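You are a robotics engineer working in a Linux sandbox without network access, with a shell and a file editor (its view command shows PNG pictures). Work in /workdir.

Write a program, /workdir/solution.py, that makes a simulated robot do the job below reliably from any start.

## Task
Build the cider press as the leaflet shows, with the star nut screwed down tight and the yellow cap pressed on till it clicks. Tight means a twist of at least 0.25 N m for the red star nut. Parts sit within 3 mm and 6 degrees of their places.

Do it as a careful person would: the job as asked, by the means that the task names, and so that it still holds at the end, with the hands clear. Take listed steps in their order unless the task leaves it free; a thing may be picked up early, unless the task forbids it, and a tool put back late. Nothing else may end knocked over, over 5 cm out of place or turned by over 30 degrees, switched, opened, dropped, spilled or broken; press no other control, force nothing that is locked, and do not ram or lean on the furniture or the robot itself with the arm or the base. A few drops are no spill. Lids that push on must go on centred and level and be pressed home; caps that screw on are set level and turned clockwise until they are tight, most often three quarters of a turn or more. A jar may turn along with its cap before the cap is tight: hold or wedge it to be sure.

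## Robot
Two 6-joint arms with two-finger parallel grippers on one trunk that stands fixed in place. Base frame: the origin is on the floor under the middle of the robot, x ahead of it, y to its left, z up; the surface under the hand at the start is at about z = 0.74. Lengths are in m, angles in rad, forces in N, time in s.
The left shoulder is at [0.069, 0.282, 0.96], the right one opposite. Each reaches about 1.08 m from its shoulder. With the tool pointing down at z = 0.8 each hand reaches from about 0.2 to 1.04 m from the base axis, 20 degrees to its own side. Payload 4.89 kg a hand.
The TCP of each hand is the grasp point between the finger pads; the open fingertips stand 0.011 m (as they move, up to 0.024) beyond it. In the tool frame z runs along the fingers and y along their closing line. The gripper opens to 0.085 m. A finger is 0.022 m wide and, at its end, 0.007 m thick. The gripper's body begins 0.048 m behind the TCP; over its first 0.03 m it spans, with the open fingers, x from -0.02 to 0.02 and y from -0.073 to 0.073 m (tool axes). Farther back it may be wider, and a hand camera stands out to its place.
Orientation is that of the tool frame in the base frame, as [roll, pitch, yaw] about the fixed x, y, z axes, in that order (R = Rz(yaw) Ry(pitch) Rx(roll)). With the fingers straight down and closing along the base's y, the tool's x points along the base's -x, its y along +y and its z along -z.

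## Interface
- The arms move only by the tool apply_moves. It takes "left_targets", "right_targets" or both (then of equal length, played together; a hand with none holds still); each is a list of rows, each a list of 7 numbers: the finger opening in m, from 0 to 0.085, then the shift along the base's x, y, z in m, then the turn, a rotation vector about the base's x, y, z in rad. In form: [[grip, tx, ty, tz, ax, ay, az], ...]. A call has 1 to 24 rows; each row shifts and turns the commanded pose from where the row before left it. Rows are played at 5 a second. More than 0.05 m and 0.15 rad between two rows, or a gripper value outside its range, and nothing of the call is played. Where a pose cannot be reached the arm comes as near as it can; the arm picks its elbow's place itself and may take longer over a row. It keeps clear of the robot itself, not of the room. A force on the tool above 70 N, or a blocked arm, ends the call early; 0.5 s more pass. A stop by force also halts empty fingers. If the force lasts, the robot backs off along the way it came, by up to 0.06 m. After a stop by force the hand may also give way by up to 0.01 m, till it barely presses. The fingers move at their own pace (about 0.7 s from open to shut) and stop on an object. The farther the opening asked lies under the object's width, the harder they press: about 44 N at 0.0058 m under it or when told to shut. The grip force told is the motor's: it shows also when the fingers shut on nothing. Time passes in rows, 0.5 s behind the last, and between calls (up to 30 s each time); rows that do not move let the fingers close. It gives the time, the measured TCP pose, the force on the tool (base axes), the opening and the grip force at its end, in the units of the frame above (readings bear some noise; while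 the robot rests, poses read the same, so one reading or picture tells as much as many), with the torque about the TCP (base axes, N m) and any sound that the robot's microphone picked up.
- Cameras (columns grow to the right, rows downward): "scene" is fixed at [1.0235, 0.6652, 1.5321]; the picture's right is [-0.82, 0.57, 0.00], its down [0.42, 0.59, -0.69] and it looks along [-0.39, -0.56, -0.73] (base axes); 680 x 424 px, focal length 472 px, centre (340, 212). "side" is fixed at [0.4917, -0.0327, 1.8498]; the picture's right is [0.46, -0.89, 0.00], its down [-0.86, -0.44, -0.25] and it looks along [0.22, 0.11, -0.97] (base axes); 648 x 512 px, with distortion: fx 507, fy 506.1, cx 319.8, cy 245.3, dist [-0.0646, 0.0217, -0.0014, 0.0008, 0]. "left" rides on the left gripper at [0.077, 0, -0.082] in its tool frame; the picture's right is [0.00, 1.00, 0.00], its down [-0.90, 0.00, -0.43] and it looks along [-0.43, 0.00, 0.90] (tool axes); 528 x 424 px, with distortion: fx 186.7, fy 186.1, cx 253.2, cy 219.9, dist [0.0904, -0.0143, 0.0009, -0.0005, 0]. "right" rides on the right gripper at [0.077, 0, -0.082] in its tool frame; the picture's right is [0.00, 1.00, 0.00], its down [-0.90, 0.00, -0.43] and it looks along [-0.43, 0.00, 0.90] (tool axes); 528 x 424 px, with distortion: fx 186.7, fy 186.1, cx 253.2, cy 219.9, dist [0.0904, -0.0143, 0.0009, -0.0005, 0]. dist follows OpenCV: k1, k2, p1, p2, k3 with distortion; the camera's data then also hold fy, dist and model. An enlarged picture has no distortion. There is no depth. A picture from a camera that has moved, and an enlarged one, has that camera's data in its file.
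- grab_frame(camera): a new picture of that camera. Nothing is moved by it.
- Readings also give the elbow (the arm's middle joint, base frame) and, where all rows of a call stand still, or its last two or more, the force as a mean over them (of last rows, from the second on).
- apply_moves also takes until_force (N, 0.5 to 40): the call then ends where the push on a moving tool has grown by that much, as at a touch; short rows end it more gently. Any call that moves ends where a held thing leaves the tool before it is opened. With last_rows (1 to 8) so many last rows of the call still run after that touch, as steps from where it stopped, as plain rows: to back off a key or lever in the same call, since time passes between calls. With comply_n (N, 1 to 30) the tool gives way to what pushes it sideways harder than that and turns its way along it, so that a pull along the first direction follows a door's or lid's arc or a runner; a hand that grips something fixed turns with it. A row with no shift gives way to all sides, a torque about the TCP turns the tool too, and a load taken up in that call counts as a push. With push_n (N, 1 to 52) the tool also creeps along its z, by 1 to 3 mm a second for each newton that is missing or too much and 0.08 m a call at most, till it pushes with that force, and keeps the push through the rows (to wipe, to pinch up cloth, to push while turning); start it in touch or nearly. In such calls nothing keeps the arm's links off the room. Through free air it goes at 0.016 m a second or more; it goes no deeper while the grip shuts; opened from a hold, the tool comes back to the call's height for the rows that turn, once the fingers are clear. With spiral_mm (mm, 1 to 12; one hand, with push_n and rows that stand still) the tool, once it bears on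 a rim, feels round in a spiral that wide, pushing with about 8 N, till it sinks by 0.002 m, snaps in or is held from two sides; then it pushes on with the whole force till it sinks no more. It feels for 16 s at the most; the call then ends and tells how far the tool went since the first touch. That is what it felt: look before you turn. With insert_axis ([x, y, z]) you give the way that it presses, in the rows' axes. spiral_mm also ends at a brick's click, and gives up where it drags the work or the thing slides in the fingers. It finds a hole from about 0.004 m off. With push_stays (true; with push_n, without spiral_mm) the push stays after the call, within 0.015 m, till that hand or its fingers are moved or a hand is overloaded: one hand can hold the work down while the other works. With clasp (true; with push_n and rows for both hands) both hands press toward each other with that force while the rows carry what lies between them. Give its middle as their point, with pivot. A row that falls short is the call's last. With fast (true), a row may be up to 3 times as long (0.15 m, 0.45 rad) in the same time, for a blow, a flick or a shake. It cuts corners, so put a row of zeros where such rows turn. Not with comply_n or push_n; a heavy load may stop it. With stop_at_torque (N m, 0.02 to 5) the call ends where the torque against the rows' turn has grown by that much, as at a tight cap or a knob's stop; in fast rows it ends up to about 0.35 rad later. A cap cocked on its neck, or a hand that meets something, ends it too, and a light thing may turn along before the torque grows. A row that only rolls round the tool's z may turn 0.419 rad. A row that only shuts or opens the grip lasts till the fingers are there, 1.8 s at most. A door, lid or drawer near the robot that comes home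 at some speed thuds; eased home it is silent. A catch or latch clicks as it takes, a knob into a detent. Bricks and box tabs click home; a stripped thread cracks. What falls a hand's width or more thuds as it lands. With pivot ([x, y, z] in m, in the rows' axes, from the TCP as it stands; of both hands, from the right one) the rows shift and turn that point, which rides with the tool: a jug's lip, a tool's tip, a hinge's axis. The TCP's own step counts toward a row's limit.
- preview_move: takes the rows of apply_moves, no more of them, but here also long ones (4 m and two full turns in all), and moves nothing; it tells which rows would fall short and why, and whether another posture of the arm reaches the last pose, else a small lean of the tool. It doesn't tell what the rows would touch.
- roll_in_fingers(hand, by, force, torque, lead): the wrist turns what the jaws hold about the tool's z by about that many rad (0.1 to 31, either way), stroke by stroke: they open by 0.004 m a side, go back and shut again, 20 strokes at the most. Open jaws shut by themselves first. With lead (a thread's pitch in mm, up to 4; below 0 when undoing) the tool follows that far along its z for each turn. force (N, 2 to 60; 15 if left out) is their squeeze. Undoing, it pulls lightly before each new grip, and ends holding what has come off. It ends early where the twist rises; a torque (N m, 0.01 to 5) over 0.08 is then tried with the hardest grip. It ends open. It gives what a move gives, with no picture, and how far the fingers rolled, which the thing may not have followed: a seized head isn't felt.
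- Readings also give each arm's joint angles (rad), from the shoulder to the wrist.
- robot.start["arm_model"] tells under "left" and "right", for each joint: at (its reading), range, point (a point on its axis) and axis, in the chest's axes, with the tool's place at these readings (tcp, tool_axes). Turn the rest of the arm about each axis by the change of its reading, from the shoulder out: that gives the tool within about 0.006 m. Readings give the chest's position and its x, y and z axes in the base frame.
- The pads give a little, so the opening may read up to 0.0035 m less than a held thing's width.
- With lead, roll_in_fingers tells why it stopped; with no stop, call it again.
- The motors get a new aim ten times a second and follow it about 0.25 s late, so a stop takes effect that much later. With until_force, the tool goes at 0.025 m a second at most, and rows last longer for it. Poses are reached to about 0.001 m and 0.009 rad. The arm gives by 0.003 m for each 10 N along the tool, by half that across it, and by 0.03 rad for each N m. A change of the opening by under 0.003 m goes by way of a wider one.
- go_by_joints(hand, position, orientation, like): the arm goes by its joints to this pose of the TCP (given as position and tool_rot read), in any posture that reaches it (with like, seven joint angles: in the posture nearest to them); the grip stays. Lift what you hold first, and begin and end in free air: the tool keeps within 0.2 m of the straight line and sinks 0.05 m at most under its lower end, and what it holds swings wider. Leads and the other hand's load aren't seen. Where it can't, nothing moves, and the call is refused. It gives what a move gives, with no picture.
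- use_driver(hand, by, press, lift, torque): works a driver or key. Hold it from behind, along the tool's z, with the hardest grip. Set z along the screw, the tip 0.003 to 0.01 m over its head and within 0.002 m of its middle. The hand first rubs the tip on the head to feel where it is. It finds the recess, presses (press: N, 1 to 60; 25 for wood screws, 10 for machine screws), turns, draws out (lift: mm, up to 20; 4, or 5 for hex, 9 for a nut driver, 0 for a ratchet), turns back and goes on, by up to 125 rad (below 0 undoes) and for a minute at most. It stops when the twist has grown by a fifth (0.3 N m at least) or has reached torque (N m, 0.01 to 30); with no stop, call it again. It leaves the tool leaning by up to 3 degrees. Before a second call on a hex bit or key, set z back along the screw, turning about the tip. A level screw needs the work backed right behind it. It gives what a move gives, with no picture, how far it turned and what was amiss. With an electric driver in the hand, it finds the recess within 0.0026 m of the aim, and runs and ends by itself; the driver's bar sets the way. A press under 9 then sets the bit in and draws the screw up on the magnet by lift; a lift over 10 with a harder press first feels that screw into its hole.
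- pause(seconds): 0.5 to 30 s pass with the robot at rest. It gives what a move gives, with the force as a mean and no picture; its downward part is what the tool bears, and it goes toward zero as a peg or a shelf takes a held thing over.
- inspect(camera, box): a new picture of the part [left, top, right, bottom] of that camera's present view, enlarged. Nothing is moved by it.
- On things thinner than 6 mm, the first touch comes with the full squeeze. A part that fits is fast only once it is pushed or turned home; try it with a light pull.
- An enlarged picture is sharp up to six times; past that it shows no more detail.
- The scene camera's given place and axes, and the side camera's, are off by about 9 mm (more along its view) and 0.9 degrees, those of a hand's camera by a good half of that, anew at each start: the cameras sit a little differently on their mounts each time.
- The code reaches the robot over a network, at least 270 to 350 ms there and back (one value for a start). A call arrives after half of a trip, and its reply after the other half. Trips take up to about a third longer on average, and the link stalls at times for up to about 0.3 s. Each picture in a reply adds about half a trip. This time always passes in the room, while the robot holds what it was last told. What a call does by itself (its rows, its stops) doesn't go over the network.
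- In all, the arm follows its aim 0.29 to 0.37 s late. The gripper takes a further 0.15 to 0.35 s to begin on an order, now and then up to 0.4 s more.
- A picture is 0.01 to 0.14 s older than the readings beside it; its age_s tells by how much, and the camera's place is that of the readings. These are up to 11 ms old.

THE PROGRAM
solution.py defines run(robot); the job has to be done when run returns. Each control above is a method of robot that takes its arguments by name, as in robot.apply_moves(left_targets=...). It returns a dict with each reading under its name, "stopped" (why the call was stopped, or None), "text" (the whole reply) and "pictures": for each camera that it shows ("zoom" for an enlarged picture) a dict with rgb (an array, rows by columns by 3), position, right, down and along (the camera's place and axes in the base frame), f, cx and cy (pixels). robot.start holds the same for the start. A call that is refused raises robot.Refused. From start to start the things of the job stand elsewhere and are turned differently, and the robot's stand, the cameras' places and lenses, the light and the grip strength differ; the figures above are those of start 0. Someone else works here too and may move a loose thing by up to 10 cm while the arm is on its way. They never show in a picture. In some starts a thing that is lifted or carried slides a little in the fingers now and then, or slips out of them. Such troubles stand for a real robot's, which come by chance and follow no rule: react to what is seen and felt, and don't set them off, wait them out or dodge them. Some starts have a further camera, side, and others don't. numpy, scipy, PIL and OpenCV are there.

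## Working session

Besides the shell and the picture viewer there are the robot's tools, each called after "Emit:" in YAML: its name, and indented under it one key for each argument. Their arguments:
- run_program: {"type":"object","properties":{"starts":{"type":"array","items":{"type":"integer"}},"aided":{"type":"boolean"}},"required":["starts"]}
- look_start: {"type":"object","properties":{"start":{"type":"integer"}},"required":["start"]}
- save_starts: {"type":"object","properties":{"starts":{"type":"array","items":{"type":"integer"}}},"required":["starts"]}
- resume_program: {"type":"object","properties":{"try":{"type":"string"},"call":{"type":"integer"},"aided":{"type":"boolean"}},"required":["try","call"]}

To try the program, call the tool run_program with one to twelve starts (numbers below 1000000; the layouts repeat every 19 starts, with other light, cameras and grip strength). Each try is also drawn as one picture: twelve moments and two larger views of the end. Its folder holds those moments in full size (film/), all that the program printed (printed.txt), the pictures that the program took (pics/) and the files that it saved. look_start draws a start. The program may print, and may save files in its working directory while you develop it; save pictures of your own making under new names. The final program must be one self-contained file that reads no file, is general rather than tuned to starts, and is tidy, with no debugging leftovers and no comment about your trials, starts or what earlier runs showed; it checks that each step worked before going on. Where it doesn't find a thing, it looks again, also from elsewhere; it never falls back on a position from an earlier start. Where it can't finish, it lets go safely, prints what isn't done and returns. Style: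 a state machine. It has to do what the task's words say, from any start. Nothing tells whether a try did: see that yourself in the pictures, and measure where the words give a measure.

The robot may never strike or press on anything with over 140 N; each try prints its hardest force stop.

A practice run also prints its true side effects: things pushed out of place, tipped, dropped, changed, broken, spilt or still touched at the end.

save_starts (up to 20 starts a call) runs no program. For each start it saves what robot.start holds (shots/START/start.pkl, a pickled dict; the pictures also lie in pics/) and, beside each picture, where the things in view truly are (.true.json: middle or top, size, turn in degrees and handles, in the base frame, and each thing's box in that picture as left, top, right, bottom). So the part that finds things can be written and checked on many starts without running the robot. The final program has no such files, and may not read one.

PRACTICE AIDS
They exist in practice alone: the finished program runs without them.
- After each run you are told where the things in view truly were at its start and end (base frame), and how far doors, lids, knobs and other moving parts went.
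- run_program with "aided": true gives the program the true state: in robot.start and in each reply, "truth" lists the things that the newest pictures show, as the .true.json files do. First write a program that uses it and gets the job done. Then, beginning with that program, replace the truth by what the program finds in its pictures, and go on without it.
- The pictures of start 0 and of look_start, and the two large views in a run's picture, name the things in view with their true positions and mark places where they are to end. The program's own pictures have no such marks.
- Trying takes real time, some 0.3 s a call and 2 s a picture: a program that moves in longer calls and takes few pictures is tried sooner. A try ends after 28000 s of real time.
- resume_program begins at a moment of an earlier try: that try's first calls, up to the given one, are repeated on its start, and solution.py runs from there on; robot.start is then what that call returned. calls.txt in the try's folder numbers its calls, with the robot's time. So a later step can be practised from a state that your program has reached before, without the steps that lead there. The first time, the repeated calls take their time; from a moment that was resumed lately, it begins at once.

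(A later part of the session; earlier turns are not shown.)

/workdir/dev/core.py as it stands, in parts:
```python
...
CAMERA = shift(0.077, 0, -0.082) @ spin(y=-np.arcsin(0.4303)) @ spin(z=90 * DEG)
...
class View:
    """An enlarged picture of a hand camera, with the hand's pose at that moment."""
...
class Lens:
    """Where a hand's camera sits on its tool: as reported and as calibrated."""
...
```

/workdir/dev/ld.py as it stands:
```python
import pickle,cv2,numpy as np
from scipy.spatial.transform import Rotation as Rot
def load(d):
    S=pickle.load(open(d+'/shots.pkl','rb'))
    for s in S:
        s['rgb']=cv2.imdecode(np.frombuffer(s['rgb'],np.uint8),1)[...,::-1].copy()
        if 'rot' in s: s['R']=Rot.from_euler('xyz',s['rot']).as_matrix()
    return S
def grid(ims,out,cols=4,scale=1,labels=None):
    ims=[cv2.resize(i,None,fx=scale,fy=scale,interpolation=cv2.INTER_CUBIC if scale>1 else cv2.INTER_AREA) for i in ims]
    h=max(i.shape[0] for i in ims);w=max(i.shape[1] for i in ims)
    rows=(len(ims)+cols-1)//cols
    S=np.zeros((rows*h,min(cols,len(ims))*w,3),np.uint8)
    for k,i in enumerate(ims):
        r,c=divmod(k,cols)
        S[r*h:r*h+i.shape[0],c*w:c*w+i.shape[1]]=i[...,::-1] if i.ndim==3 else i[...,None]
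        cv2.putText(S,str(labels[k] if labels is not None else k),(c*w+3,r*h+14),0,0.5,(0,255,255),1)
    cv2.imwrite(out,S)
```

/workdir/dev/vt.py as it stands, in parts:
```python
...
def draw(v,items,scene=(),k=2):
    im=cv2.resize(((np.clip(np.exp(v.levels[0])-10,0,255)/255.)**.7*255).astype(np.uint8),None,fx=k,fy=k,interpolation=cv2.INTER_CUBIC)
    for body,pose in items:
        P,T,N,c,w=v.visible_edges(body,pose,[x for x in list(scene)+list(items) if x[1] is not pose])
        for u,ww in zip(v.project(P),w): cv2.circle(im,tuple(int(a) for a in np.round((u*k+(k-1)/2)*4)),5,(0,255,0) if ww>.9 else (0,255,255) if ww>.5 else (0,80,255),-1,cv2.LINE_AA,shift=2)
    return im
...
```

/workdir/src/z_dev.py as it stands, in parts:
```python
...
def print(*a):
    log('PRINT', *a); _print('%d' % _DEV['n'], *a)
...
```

```bash
cd /workdir/runs && for k in 0 4 5 1 6 16; do grep -A2 "^PRINT calib" 006_start$k/log.txt | tail -1; grep -A1 "^== take_stock" 006_start$k/log.txt | tail -1 | tr -d "'" | cut -c1-520; done; sed -n '/== pick strainer/,/#66/p' 006_start0/log.txt | cut -c1-230
```

```text
['(-1.8 -7.1 -5.9 | -0.5 -0.1 -0.7)', '(1.1 2.7 -3.4 | 0.5 -0.3 -0.2)']
[(PAN, [748.0 96.9 740.0 y-85.8 l0.0]), (RACK, [712.0 404.3 740.0 y98.9 l0.0]), (LEAFLET, None), (STRAINER, [610.4 -90.7 740.0 y0.0 l0.0]), (FOOT, [517.2 294.9 740.0 y31.8 l0.0]), (HOOP, [775.4 -109.4 740.0 y171.5 l0.0]), (PLATE, [722.2 -365.9 740.0 y-0.0 l0.0]), (BLOCK, [559.6 42.6 740.0 y61.4 l0.0]), (THRUST, [561.7 -160.7 740.0 y0.0 l0.0]), (NUT, [575.5 -258.3 740.0 y10.2 l0.0]), (CAP, [868.3 260.4 740.0 y-0.0 l0.0])]
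['(-2.3 2.9 0.5 | 0.6 -0.3 -0.2)', '(-2.8 -2.4 -6.2 | 0.6 0.5 -0.2)']
[(PAN, [678.0 120.7 742.4 y-88.9 l0.0]), (RACK, [820.1 349.3 740.0 y91.2 l0.0]), (LEAFLET, None), (STRAINER, [493.1 -140.7 740.0 y-0.0 l0.0]), (FOOT, [585.0 309.9 740.0 y22.3 l0.0]), (HOOP, None), (PLATE, [711.4 -278.6 740.0 y0.0 l0.0]), (BLOCK, [494.5 -207.3 740.0 y3.8 l0.0]), (THRUST, [499.4 -53.4 740.0 y0.0 l0.0]), (NUT, [565.8 -295.3 740.0 y0.3 l0.0]), (CAP, None)]
['(-3.9 3.4 4.2 | -0.8 0.2 -0.1)', '(-5.4 -1.8 -4.8 | 0.1 0.2 -0.3)']
[(PAN, [552.8 -30.7 740.2 y-90.5 l0.0]), (RACK, [644.7 255.8 740.0 y73.4 l0.0]), (LEAFLET, None), (STRAINER, [366.2 -341.4 740.0 y-0.0 l0.0]), (FOOT, [441.2 211.1 740.0 y26.9 l0.0]), (HOOP, [573.4 -229.4 740.0 y169.9 l0.0]), (PLATE, [635.1 -433.7 740.0 y0.0 l0.0]), (BLOCK, [393.9 -251.2 740.0 y62.4 l0.0]), (THRUST, [403.5 -480.3 740.0 y0.0 l0.0]), (NUT, [496.6 -437.6 740.0 y11.5 l0.0]), (CAP, [394.1 343.1 740.0 y0.0 l0.0])]
['(-2.8 3.6 -1.3 | -0.0 -0.3 0.2)', '(0.0 2.1 -5.5 | 0.4 -0.0 0.6)']
[(PAN, [719.9 18.8 741.7 y-68.3 l0.0]), (RACK, [754.7 292.3 740.0 y71.0 l0.0]), (LEAFLET, None), (STRAINER, [534.6 -294.2 740.0 y-0.0 l0.0]), (FOOT, [547.9 246.4 740.0 y12.9 l0.0]), (HOOP, [711.8 -259.9 740.0 y68.2 l0.0]), (PLATE, [584.8 -455.2 740.0 y0.0 l0.0]), (BLOCK, [515.8 30.4 740.0 y108.4 l0.0]), (THRUST, [533.7 -91.8 740.0 y0.0 l0.0]), (NUT, [535.9 -190.3 740.0 y66.7 l0.0]), (CAP, [923.9 101.5 740.0 y0.0 l0.0])]
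['(6.2 4.0 -4.1 | 0.2 -0.3 0.5)', '(-0.6 2.0 2.7 | -0.1 -0.1 0.9)']
[(PAN, [366.1 190.8 740.6 y-160.6 l0.0]), (RACK, [568.9 283.7 740.0 y89.5 l0.0]), (LEAFLET, None), (STRAINER, [284.9 -253.5 740.0 y0.0 l0.0]), (FOOT, [429.5 529.0 740.0 y32.1 l0.0]), (HOOP, None), (PLATE, [570.7 -287.8 740.0 y-0.0 l0.0]), (BLOCK, [342.2 -130.7 740.0 y45.0 l0.0]), (THRUST, [321.3 -13.1 740.0 y-0.0 l0.0]), (NUT, [405.3 -290.9 740.0 y77.2 l0.0]), (CAP, [723.8 -244.6 740.0 y-0.0 l0.0])]
['(-3.0 -1.2 -5.0 | 0.4 0.4 0.2)', '(1.3 -2.2 7.6 | 0.3 0.1 -0.2)']
[(PAN, [771.9 -36.9 740.4 y-92.6 l0.0]), (RACK, [884.9 201.9 740.0 y52.8 l0.0]), (LEAFLET, None), (STRAINER, [583.2 -44.8 740.0 y0.0 l0.0]), (FOOT, None), (HOOP, [613.3 326.9 740.0 y50.0 l0.0]), (PLATE, [754.6 -491.9 740.0 y-0.0 l0.0]), (BLOCK, [548.9 -263.9 740.0 y119.8 l0.0]), (THRUST, [545.3 13.4 740.0 y0.0 l0.0]), (NUT, [580.4 -418.7 740.0 y81.1 l0.0]), (CAP, [711.2 160.9 740.0 y-0.0 l0.0])]
== pick strainer  #32 t70 cpu22
  plan right tilt 0 w12 early 0.0
  #33 t94 apply r n23 g26 sum(210.7 588.1 -327.3 | -0.3 0.0 48.6)  -> [611.5 -91.8 831.9] w25.8 gf0 F[ 0.  -0.2 -0.7] T[ 0.   -0.02  0.01] right joints allow a turn about the tool's z of: [2.967, -2.967]
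  #34 fit STRAINER s0.90 n132 [612.5 -90.1 740.0 y-0.0 l0.0] d(2.1 0.6 0.0 | 0.0 0.0 -0.0) 
  #35 t96 apply r n1 g26 sum(1.0 1.7 -17.8 | 0.2 0.4 -0.2)  -> [612.4 -90.8 815.1] w25.8 gf0 F[0.5 0.  0.5] T[-0.03  0.04 -0.03] right joints allow a turn about the tool's z of: [2.967, -2.967]
  #36 t98 apply r n1 g26 sum(0.0 0.0 -27.0 | 0.0 0.0 0.0) {'until_force': 8} -> [611.4 -89.  786.4] w25.8 gf0 F[-0.6  0.5 -0.1] T[0.02 0.02 0.02] right joints allow a turn about the tool's z of: [2.967, -2.967]
  #37 t99 apply r n1 g0 sum(0.0 0.0 0.0 | 0.0 0.0 0.0)  -> [611.4 -88.9 786.9] w12.0 gf44 F[0.5 0.7 0.9] T[ 0.01 -0.02 -0.03] right joints allow a turn about the tool's z of: [2.967, -2.967]
  #38 t101 apply r n4 g0 sum(0.0 0.0 30.0 | 0.0 -0.0 0.0)  -> [611.3 -89.3 817.5] w11.8 gf44 F[-0.1 -0.4 -0.6] T[-0.02  0.02  0.01] right joints allow a turn about the tool's z of: [2.967, -2.967]
== place strainer  #38 t101 cpu26
  #39 t105 apply r n12 g0 sum(32.6 178.1 34.4 | -0.1 -0.0 14.0)  -> [644.1  88.6 851.8] w11.8 gf44 F[-0.5  0.  -0.2] T[-0.01  0.01  0.02] right joints allow a turn about the tool's z of: [2.967, -2.967]
  #40 fit STRAINER s0.73 n85 [644.5 88.7 804.6 y33.9 l0.5] d(0.4 0.6 -0.2 | 0.1 0.2 0.0) 
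  #40 fit STRAINER s0.87 n87 [643.1 87.9 809.2 y33.9 l2.3] d(3.4 0.2 -4.7 | -0.7 -2.4 -0.0) 
  #40 fit PAN s0.79 n269 [749.1 97.3 740.0 y-85.9 l0.0] d(1.1 0.4 -0.0 | -0.0 0.0 -0.1) truth-fit [-1.5 -0.5 -0. ] yaw -86.0 tilt 0
  #41 t107 apply r n1 g0 sum(4.2 3.1 -11.8 | -1.7 1.6 0.2)  -> [649.2  91.5 840.1] w11.8 gf44 F[ 0.1 -0.4  0. ] T[ 0.05 -0.01  0.  ] right joints allow a turn about the tool's z of: [2.967, -2.967]
  #42 t109 apply r n18 g0 sum(0.0 0.0 -68.1 | 0.0 0.0 0.0) {'until_force': 6} -> [648.3  91.  830.7] w11.8 gf44 F[ 0.6  0.4 -1.1] T[0.01 0.03 0.01] right joints allow a turn about the tool's z of: [2.967, -2.967] stopped in row 9 
     height 14.2 off (0.1 -0.6 14.2 | 0.0 -0.2 0.2)
  #43 t111 apply r n1 g0 sum(0.1 0.1 0.5 | -0.0 -0.0 -0.0)  -> [648.4  90.9 830.7] w11.8 gf44 F[-1.2 -0.3 -0.2] T[-0.01  0.02  0.  ] right joints allow a turn about the tool's z of: [2.967, -2.967]
  #44 t112 apply r n13 g0 sum(0.0 0.0 -58.7 | 0.0 0.0 0.0) {'until_force': 6} -> [648.5  91.2 830.8] w11.8 gf44 F[0.2 0.2 0.6] T[ 0.    0.02 -0.02] right joints allow a turn about the tool's z of: [2.967, -2.967] stopped in row 4 
     height 14.3 off (0.2 -0.5 14.3 | -0.1 -0.0 0.1)
  #45 t113 apply r n1 g0 sum(0.0 0.0 0.5 | -0.0 0.0 -0.0)  -> [648.6  91.8 831.2] w11.8 gf44 F[-1.7 -1.2  1.3] T[-0.05  0.07 -0.01] right joints allow a turn about the tool's z of: [2.967, -2.967]
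  #46 t115 apply r n13 g0 sum(0.0 0.0 -59.2 | 0.0 0.0 0.0) {'until_force': 6} -> [648.3  91.7 831. ] w11.8 gf44 F[-2.1 -0.1  1.6] T[-0.02  0.05 -0.01] right joints allow a turn about the tool's z of: [2.967, -2.967] stopped in row
     height 14.5 off (-0.0 -0.0 14.5 | -0.1 0.0 0.1)
  #47 t116 apply r n1 g0 sum(-0.3 -0.0 0.5 | -0.0 0.0 0.0)  -> [648.4  91.7 831.1] w11.8 gf44 F[-0.1  0.2  0.5] T[-0.03  0.02  0.02] right joints allow a turn about the tool's z of: [2.967, -2.967]
  #48 t118 apply r n13 g0 sum(0.0 0.0 -59.1 | 0.0 0.0 0.0) {'until_force': 6} -> [648.   91.5 830.6] w11.8 gf44 F[-1.2 -1.   0.3] T[-0.05  0.    0.01] right joints allow a turn about the tool's z of: [2.967, -2.967] stopped in row
     height 14.1 off (-0.3 -0.3 14.1 | -0.1 -0.0 0.1)
  #49 t119 apply r n1 g0 sum(-0.2 -0.2 0.5 | 0.0 -0.0 -0.0)  -> [649.   91.2 831.4] w11.8 gf44 F[ 0.9  0.6 -0.8] T[ 0.04  0.   -0.03] right joints allow a turn about the tool's z of: [2.967, -2.967]
  #50 t120 apply r n2 g0 sum(-0.7 0.5 9.6 | 0.0 0.1 -0.1)  -> [647.4  90.8 840.7] w11.8 gf44 F[0.7 0.6 0.4] T[ 0.02  0.   -0.01] right joints allow a turn about the tool's z of: [2.967, -2.967]
  #51 fit STRAINER s0.85 n86 [645.5 88.6 798.2 y34.3 l0.0] d(0.1 -0.1 -0.1 | -0.1 -0.0 -0.0) 
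  #51 fit STRAINER s0.79 n113 [636.8 84.2 803.7 y34.2 l1.3] d(9.4 0.8 -5.1 | -0.8 1.1 0.0) 
  #51 fit PAN s0.69 n256 [749.2 97.3 740.0 y-85.9 l0.0] d(0.1 -0.0 -0.0 | -0.0 0.0 0.0) truth-fit [-1.6 -0.4 -0. ] yaw -86.0 tilt 0
  #52 t122 apply r n1 g0 sum(1.0 0.9 -0.8 | -0.0 0.0 -0.1)  -> [648.8  92.4 839.7] w11.8 gf44 F[ 0.  -0.5 -0.2] T[ 0.   -0.01  0.  ] right joints allow a turn about the tool's z of: [2.967, -2.967]
  #53 t125 apply r n18 g0 sum(0.0 0.0 -67.8 | 0.0 0.0 0.0) {'until_force': 6} -> [648.4  92.  830.9] w11.8 gf44 F[-0.7 -0.1  0.5] T[0.03 0.04 0.  ] right joints allow a turn about the tool's z of: [2.967, -2.967] stopped in row 9 
     height 14.5 off (-0.2 0.3 14.5 | -0.0 0.1 -0.3)
  #54 t126 apply r n1 g0 sum(-0.1 -0.0 0.5 | 0.0 0.0 -0.0)  -> [648.5  92.  831. ] w11.8 gf44 F[-1.5  0.   0.4] T[-0.01  0.   -0.03] right joints allow a turn about the tool's z of: [2.967, -2.967]
  #55 t128 apply r n13 g0 sum(0.0 0.0 -59.1 | 0.0 0.0 0.0) {'until_force': 6} -> [648.   92.  830.6] w11.8 gf44 F[-0.4 -0.4  0.2] T[-0.04  0.03  0.02] right joints allow a turn about the tool's z of: [2.967, -2.967] stopped in row
     height 14.2 off (-0.6 0.3 14.2 | -0.0 0.1 -0.3)
  #56 t129 apply r n1 g0 sum(-0.1 -0.1 0.5 | 0.0 0.0 0.0)  -> [648.1  92.1 830.7] w11.8 gf44 F[-1.4 -0.1  0.2] T[ 0.    0.02 -0.01] right joints allow a turn about the tool's z of: [2.967, -2.967]
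  #57 t131 apply r n13 g0 sum(0.0 0.0 -58.8 | 0.0 0.0 0.0) {'until_force': 6} -> [647.7  92.3 830.4] w11.8 gf44 F[-0.4 -0.7  0.8] T[-0.01  0.04 -0.01] right joints allow a turn about the tool's z of: [2.967, -2.967] stopped in row
     height 14.0 off (-0.9 0.6 14.0 | -0.0 0.1 -0.3)
  #58 t132 apply r n1 g0 sum(-0.1 -0.1 0.5 | 0.0 0.0 0.0)  -> [647.7  92.3 830.5] w11.8 gf44 F[-0.2  0.6  0.4] T[0.01 0.02 0.02] right joints allow a turn about the tool's z of: [2.967, -2.967]
  #59 t134 apply r n13 g0 sum(0.0 0.0 -58.6 | 0.0 0.0 0.0) {'until_force': 6} -> [647.3  92.2 830. ] w11.8 gf44 F[ 0.2 -0.2 -0.1] T[-0.02 -0.02  0.02] right joints allow a turn about the tool's z of: [2.967, -2.967] stopped in row
     height 13.6 off (-1.2 0.5 13.6 | -0.0 0.0 -0.3)
  #60 t135 apply r n1 g0 sum(0.0 -0.0 0.5 | -0.0 -0.0 -0.0)  -> [647.9  92.3 830.5] w11.8 gf44 F[-2.5 -1.   1.6] T[-0.02  0.11  0.  ] right joints allow a turn about the tool's z of: [2.967, -2.967]
  #61 t136 apply r n2 g0 sum(0.5 -0.6 10.4 | 0.0 -0.3 0.2)  -> [649.   92.1 840.2] w11.8 gf44 F[-0.2  0.4  0.4] T[ 0.   -0.01 -0.03] right joints allow a turn about the tool's z of: [2.967, -2.967]
  #62 fit STRAINER s0.86 n85 [647.0 90.4 798.1 y34.3 l0.5] d(0.0 0.0 -0.1 | -0.1 -0.1 0.0) 
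  #62 fit STRAINER s0.75 n112 [637.2 84.6 803.1 y34.2 l1.0] d(11.2 0.6 -4.5 | -0.5 0.9 0.0) 
  #62 fit PAN s0.73 n256 [749.0 97.3 740.0 y-85.9 l0.0] d(-0.2 0.0 -0.0 | -0.0 0.0 -0.0) truth-fit [-1.4 -0.5 -0. ] yaw -86.0 tilt 0
  #63 t138 apply r n1 g0 sum(-0.6 -1.8 -0.3 | -0.4 0.1 -0.2)  -> [648.1  90.6 840.4] w11.8 gf44 F[-1.2  0.7 -0.9] T[0.01 0.   0.  ] right joints allow a turn about the tool's z of: [2.967, -2.967]
  #64 t141 apply r n19 g0 sum(0.0 0.0 -68.5 | 0.0 0.0 0.0) {'until_force': 6} -> [648.7  90.  831.4] w11.8 gf44 F[-0.1 -0.1 -0.5] T[-0.02  0.02 -0.03] right joints allow a turn about the tool's z of: [2.967, -2.967] stopped in row
     height 15.0 off (0.6 -2.0 15.0 | -0.3 -0.2 -0.3)
  #65 t142 apply r n1 g0 sum(-0.0 -0.0 0.5 | -0.0 0.0 0.0)  -> [648.2  89.2 832.3] w11.8 gf44 F[ 0.1  0.7 -0.2] T[ 0.   -0.01  0.03] right joints allow a turn about the tool's z of: [2.967, -2.967]
  #66 t144 apply r n13 g0 sum(0.0 0.0 -60.4 | 0.0 0.0 0.0) {'until_force': 6} -> [648.6  89.4 831.6] w11.8 gf43 F[-0.5  0.8  0.4] T[ 0.    0.01 -0.01] right joints allow a turn about the tool's z of: [2.967, -2.967] stopped in row
```

```bash
cd /workdir/dev && cat >> vt.py <<'EOF'
import core,glob
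def getview(run,n,mount=None,width=.085):
    d=f'/workdir/runs/{run}/pics/{n:03d}_zoom'
    J=json.load(open(d+'.json')); pic={k:np.array(v) if isinstance(v,list) else v for k,v in J.items()}
    pic['rgb']=cv2.imread(d+'.png')[...,::-1].copy()
    L=mount if isinstance(mount,Lens) else Lens(CAMERA)
    if mount is not None and not isinstance(mount,Lens): L.mount=mount
    v=View(pic,L,width); v.n=n; return v
def fits(run): return pickle.load(open(f'/workdir/runs/{run}/fits.pkl','rb'))
def B(n): return getattr(core,n)
def sheet(run,ns,out='/workdir/s1.png',cols=3,scale=.6,raw=False):
    F=fits(run); ims=[]
    for n in ns:
        fs=[f for f in F if f['views'][0][0]==n]
        if not fs: ims.append(draw(getview(run,n),[])); continue
        best={}
        for f in fs:
            k=f['items'][0][0]
            if k not in best or f['score']>best[k]['score']+.06: best[k]=f
        f=fs[0]; v=getview(run,*f['views'][0])
        ims.append(draw(v,[] if raw else [(B(b),f['pose']@p) for f in best.values() for b,p in f['items']],[]))
    grid(ims,out,cols,scale,ns)
EOF
python3 -c "
from vt import *
print(open('/workdir/runs/006_start0/pics/040_zoom.json').read()[:400])
sheet('006_start0',[34,40,51,62,104,110],cols=3)"; sed -n '/== pick foot/,$p' ../runs/006_start0/log.txt | sed 's/right joints allow.*\]//; s/left joints allow.*\]//' | cut -c1-190 | head -50
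```

```text
== pick foot ring  #107 t202 cpu29
  plan left tilt 36 w22 early 3.5
  #108 t208 apply r n15 g24 sum(28.0 -525.4 182.5 | 0.7 -1.0 -32.3)  -> [ 676.7 -432.7 1083.2] w24.3 gf0 F[-0.6  0.   0.2] T[ 0.   -0.03 -0.02] 
  #109 t212 apply r n14 g24 sum(-276.0 -246.4 76.7 | -0.4 -1.0 -30.1)  -> [ 400.7 -680.  1159.4] w24.3 gf0 F[-0.1  0.2 -0.2] T[0.   0.01 0.03] 
  #110 t217 apply l n17 g32 sum(158.6 -430.8 -343.3 | 25.6 -28.8 15.2)  -> [558.6 247.4 814.5] w31.6 gf0 F[-0.3 -0.4  0.1] T[ 0.02  0.02 -0.01] 
  #111 fit FOOT s0.76 n310 [517.0 295.2 740.0 y31.7 l0.0] d(-0.2 0.3 0.0 | 0.0 -0.0 -0.1) truth-fit [ 1.  -0.2 -0. ] yaw 176.0 tilt 0
  #112 t218 apply l n1 g32 sum(-0.5 1.9 -17.5 | -0.3 -0.1 -0.2)  -> [558.3 249.7 796.4] w31.6 gf0 F[ 0.2  0.6 -0.2] T[ 0.03  0.01 -0.02] 
  #113 t220 apply l n1 g32 sum(0.0 0.0 -27.0 | 0.0 0.0 0.0) {'until_force': 8} -> [557.7 249.2 770.6] w31.6 gf0 F[ 0.7 -0.8  0. ] T[-0.02 -0.02  0.  ] 
  #114 t222 apply l n1 g0 sum(0.0 0.0 0.0 | 0.0 0.0 0.0)  -> [557.6 249.3 770.6] w21.8 gf43 F[-1.2 -2.3  3. ] T[-0.22  0.11  0.05] 
  #115 t224 apply l n4 g0 sum(0.0 0.0 30.0 | 0.0 -0.0 0.0)  -> [557.5 250.4 801.2] w21.8 gf44 F[-0.5  0.1 -2.8] T[-0.1  -0.13  0.  ] 
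== place foot ring  #115 t224 cpu31
  #116 t237 apply l n15 g0 sum(135.7 -18.4 198.7 | -6.4 5.6 -37.3)  -> [692.8 231.2 998.2] w21.8 gf43 F[-0.1  0.4 -1.9] T[-0.11  0.01  0.01] 
  #117 t241 apply l n14 g0 sum(16.3 -182.2 -168.3 | -0.5 -8.4 -44.2)  -> [708.   50.  830.8] w21.8 gf43 F[ 0.5  0.  -2.8] T[-0.1   0.1  -0.01] 
  #118 fit FOOT s0.78 n239 [747.9 96.3 801.0 y-122.2 l0.4] d(0.3 0.4 0.4 | -0.2 0.0 0.1) truth-fit [ 0.1  0.7 -0. ] yaw 94.0 tilt 0
  #118 fit FOOT s0.79 n239 [748.0 96.3 801.0 y-122.1 l0.4] d(0.2 0.4 0.5 | -0.2 0.0 0.1) truth-fit [0.  0.7 0. ] yaw 94.0 tilt 0
  #118 fit PAN s0.63 n165 [747.5 96.3 740.0 y-85.8 l0.0] d(-1.6 -0.7 0.0 | -0.0 0.0 0.1) truth-fit [ 0.1  0.5 -0. ] yaw -86.0 tilt 0
  #119 t243 apply l n1 g0 sum(-0.3 -1.1 -5.7 | -0.2 0.3 0.3)  -> [708.5  49.6 825.8] w21.8 gf44 F[-1.   0.2 -2.2] T[-0.09  0.05 -0.03] 
  #120 t246 apply l n8 g0 sum(0.0 0.0 -50.5 | 0.0 0.0 0.0) {'until_force': 6} -> [708.8  50.  817.1] w21.8 gf44 F[-0.5 -0.2 -1.5] T[-0.1   0.09  0.02]  stopped in row 8 (left hand): the forc
     height 1.1 off (1.0 1.2 1.1 | 0.0 -0.0 0.1)
== release foot ring  #120 t246 cpu41
  #121 t247 apply l n1 g32 sum(0.0 0.0 0.0 | 0.0 0.0 0.0)  -> [709.7  49.1 817.2] w32.4 gf0 F[ 0.7 -0.4 -0.2] T[-0.03 -0.02  0.03] 
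  #122 t249 apply l n5 g32 sum(0.0 0.0 50.0 | -0.0 0.0 -0.0)  -> [709.9  49.7 867.2] w32.4 gf0 F[0.5 0.3 0.1] T[ 0.   -0.03 -0.02] 
== check foot ring  #122 t249 cpu41
  #123 fit FOOT s0.81 n295 [748.1 96.2 785.3 y-85.5 l0.0] d(0.6 -0.1 0.3 | -0.0 0.0 0.3) truth-fit [-0.1  0.8 -0.3] yaw 95.0 tilt 0
== next_step foot ring  #123 t249 cpu41
== pick stave  #123 t249 cpu41
  plan left tilt 30 w11 early 0.0
  #124 t257 apply l n23 g21 sum(-45.1 436.3 31.0 | 1.3 5.7 40.5)  -> [664.5 486.5 896.8] w21.2 gf0 F[-0.5 -0.4 -1. ] T[ 0.03 -0.01  0.01] 
  #125 fit RACK+10 s0.51 n613 [711.3 403.1 740.0 y98.4 l0.0] d(-0.7 -1.3 0.0 | -0.0 -0.0 -0.5) 
  #125 fit STAVE s0.70 n94 [671.8 486.2 746.0 y98.5 l0.0] d(0.0 0.0 -0.0 | 0.0 0.0 0.1) truth-fit [-0.8 -0.2  0. ] yaw -81.0 tilt 0
  #126 t259 apply l n1 g21 sum(0.4 -1.3 -16.6 | 0.0 -0.2 -0.2)  -> [665.1 484.7 880.4] w21.2 gf0 F[-0.1 -0.1 -0.3] T[ 0.   -0.01  0.01] 
  #127 t261 apply l n1 g21 sum(0.0 0.0 -27.0 | 0.0 0.0 0.0) {'until_force': 8} -> [665.2 485.7 854.3] w21.2 gf0 F[ 0.1 -0.5  1.1] T[-0.01  0.02  0.02] 
  #128 t262 apply l n1 g0 sum(0.0 0.0 0.0 | 0.0 0.0 0.0)  -> [665.1 485.6 854.1] w10.8 gf44 F[ 0.5  0.6 -0.8] T[-0.03 -0.02 -0.01] 
  #129 t264 apply l n4 g0 sum(0.0 0.0 30.0 | 0.0 0.0 -0.0)  -> [665.2 485.5 885.1] w10.8 gf44 F[-0.2 -0.4 -0.4] T[-0.03  0.01  0.02] 
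== place stave  #129 t264 cpu43
  #130 t269 apply l n13 g0 sum(129.3 -189.1 94.3 | 1.8 8.7 -61.2)  -> [793.3 294.7 977.6] w10.8 gf44 F[0.1 0.8 0. ] T[-0.03  0.02 -0.01] 
  #131 t272 apply l n12 g0 sum(15.1 -208.0 -60.0 | -8.7 -1.0 -50.6)  -> [809.8  87.4 918.6] w10.8 gf44 F[ 0.4  0.  -1.9] T[-0.01  0.02 -0.02] 
  #132 fit STAVE s0.72 n92 [806.9 80.2 810.8 y166.5 l0.6] d(0.7 0.4 0.2 | 0.4 0.3 -0.1) truth-fit [0.5 0.9 0.2] yaw 166.0 tilt 1
  #132 fit STAVE s0.74 n91 [806.9 80.3 810.4 y166.5 l0.8] d(0.5 0.4 0.8 | 0.5 0.7 -0.1) truth-fit [0.6 1.2 0.6] yaw 166.0 tilt 1
  #132 fit PAN+1 s0.77 n768 [747.2 95.6 740.0 y-85.7 l0.0] d(-0.3 -0.8 -0.0 | -0.0 0.0 0.1) truth-fit [ 0.4  1.3 -0. ] yaw -86.0 tilt 0
  #132 fit FOOT s0.80 n277 [747.8 95.5 785.3 y-85.5 l0.0] d(-0.0 0.0 -0.0 | -0.0 0.0 -0.1) truth-fit [ 0.2  1.5 -0.3] yaw 95.0 tilt 0
  #133 t274 apply l n1 g0 sum(-1.2 -0.0 -5.7 | -0.0 -0.6 -0.0)  -> [808.1  87.2 912.6] w10.8 gf44 F[0.3 0.  0.2] T[ 0.01  0.01 -0.02] 
  #134 t278 apply l n12 g0 sum(0.0 0.0 -63.2 | 0.0 0.0 0.0) {'until_force': 6} -> [807.6  87.5 892.9] w10.8 gf44 F[ 0.2 -0.8  1.5] T[-0.04 -0.03 -0.02]  stopped in row 12 (left hand): the fo
     height -1.0 off (-0.7 0.5 -1.0 | 0.2 -0.1 0.0)
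== release stave  #134 t278 cpu44
  #135 t279 apply l n1 g21 sum(0.0 0.0 0.0 | 0.0 0.0 0.0)  -> [807.6  87.5 892.9] w21.1 gf0 F[0.4 0.2 0.1] T[-0.03  0.02 -0.02] 
  #136 t281 apply l n5 g21 sum(0.0 0.0 50.0 | 0.0 0.0 0.0)  -> [807.5  87.5 942.4] w21.1 gf0 F[ 0.6 -0.3  0.2] T[-0.04 -0.04  0.02] 
== check stave  #136 t281 cpu44
  #137 fit STAVE s0.77 n89 [806.9 81.3 785.5 y166.9 l0.3] d(-0.7 0.2 0.1 | 0.3 -0.1 0.4) truth-fit [ 0.1  1.  -0.5] yaw 166.0 tilt 0
== next_step stave  #137 t281 cpu44Traceback (most recent call last):
  File "<string>", line 3, in <module>
    print(open('/workdir/runs/006_start0/pics/040_zoom.json').read()[:400])
          ~~~~^^^^^^^^^^^^^^^^^^^^^^^^^^^^^^^^^^^^^^^^^^^^^^^
FileNotFoundError: [Errno 2] No such file or directory: '/workdir/runs/006_start0/pics/040_zoom.json'
```

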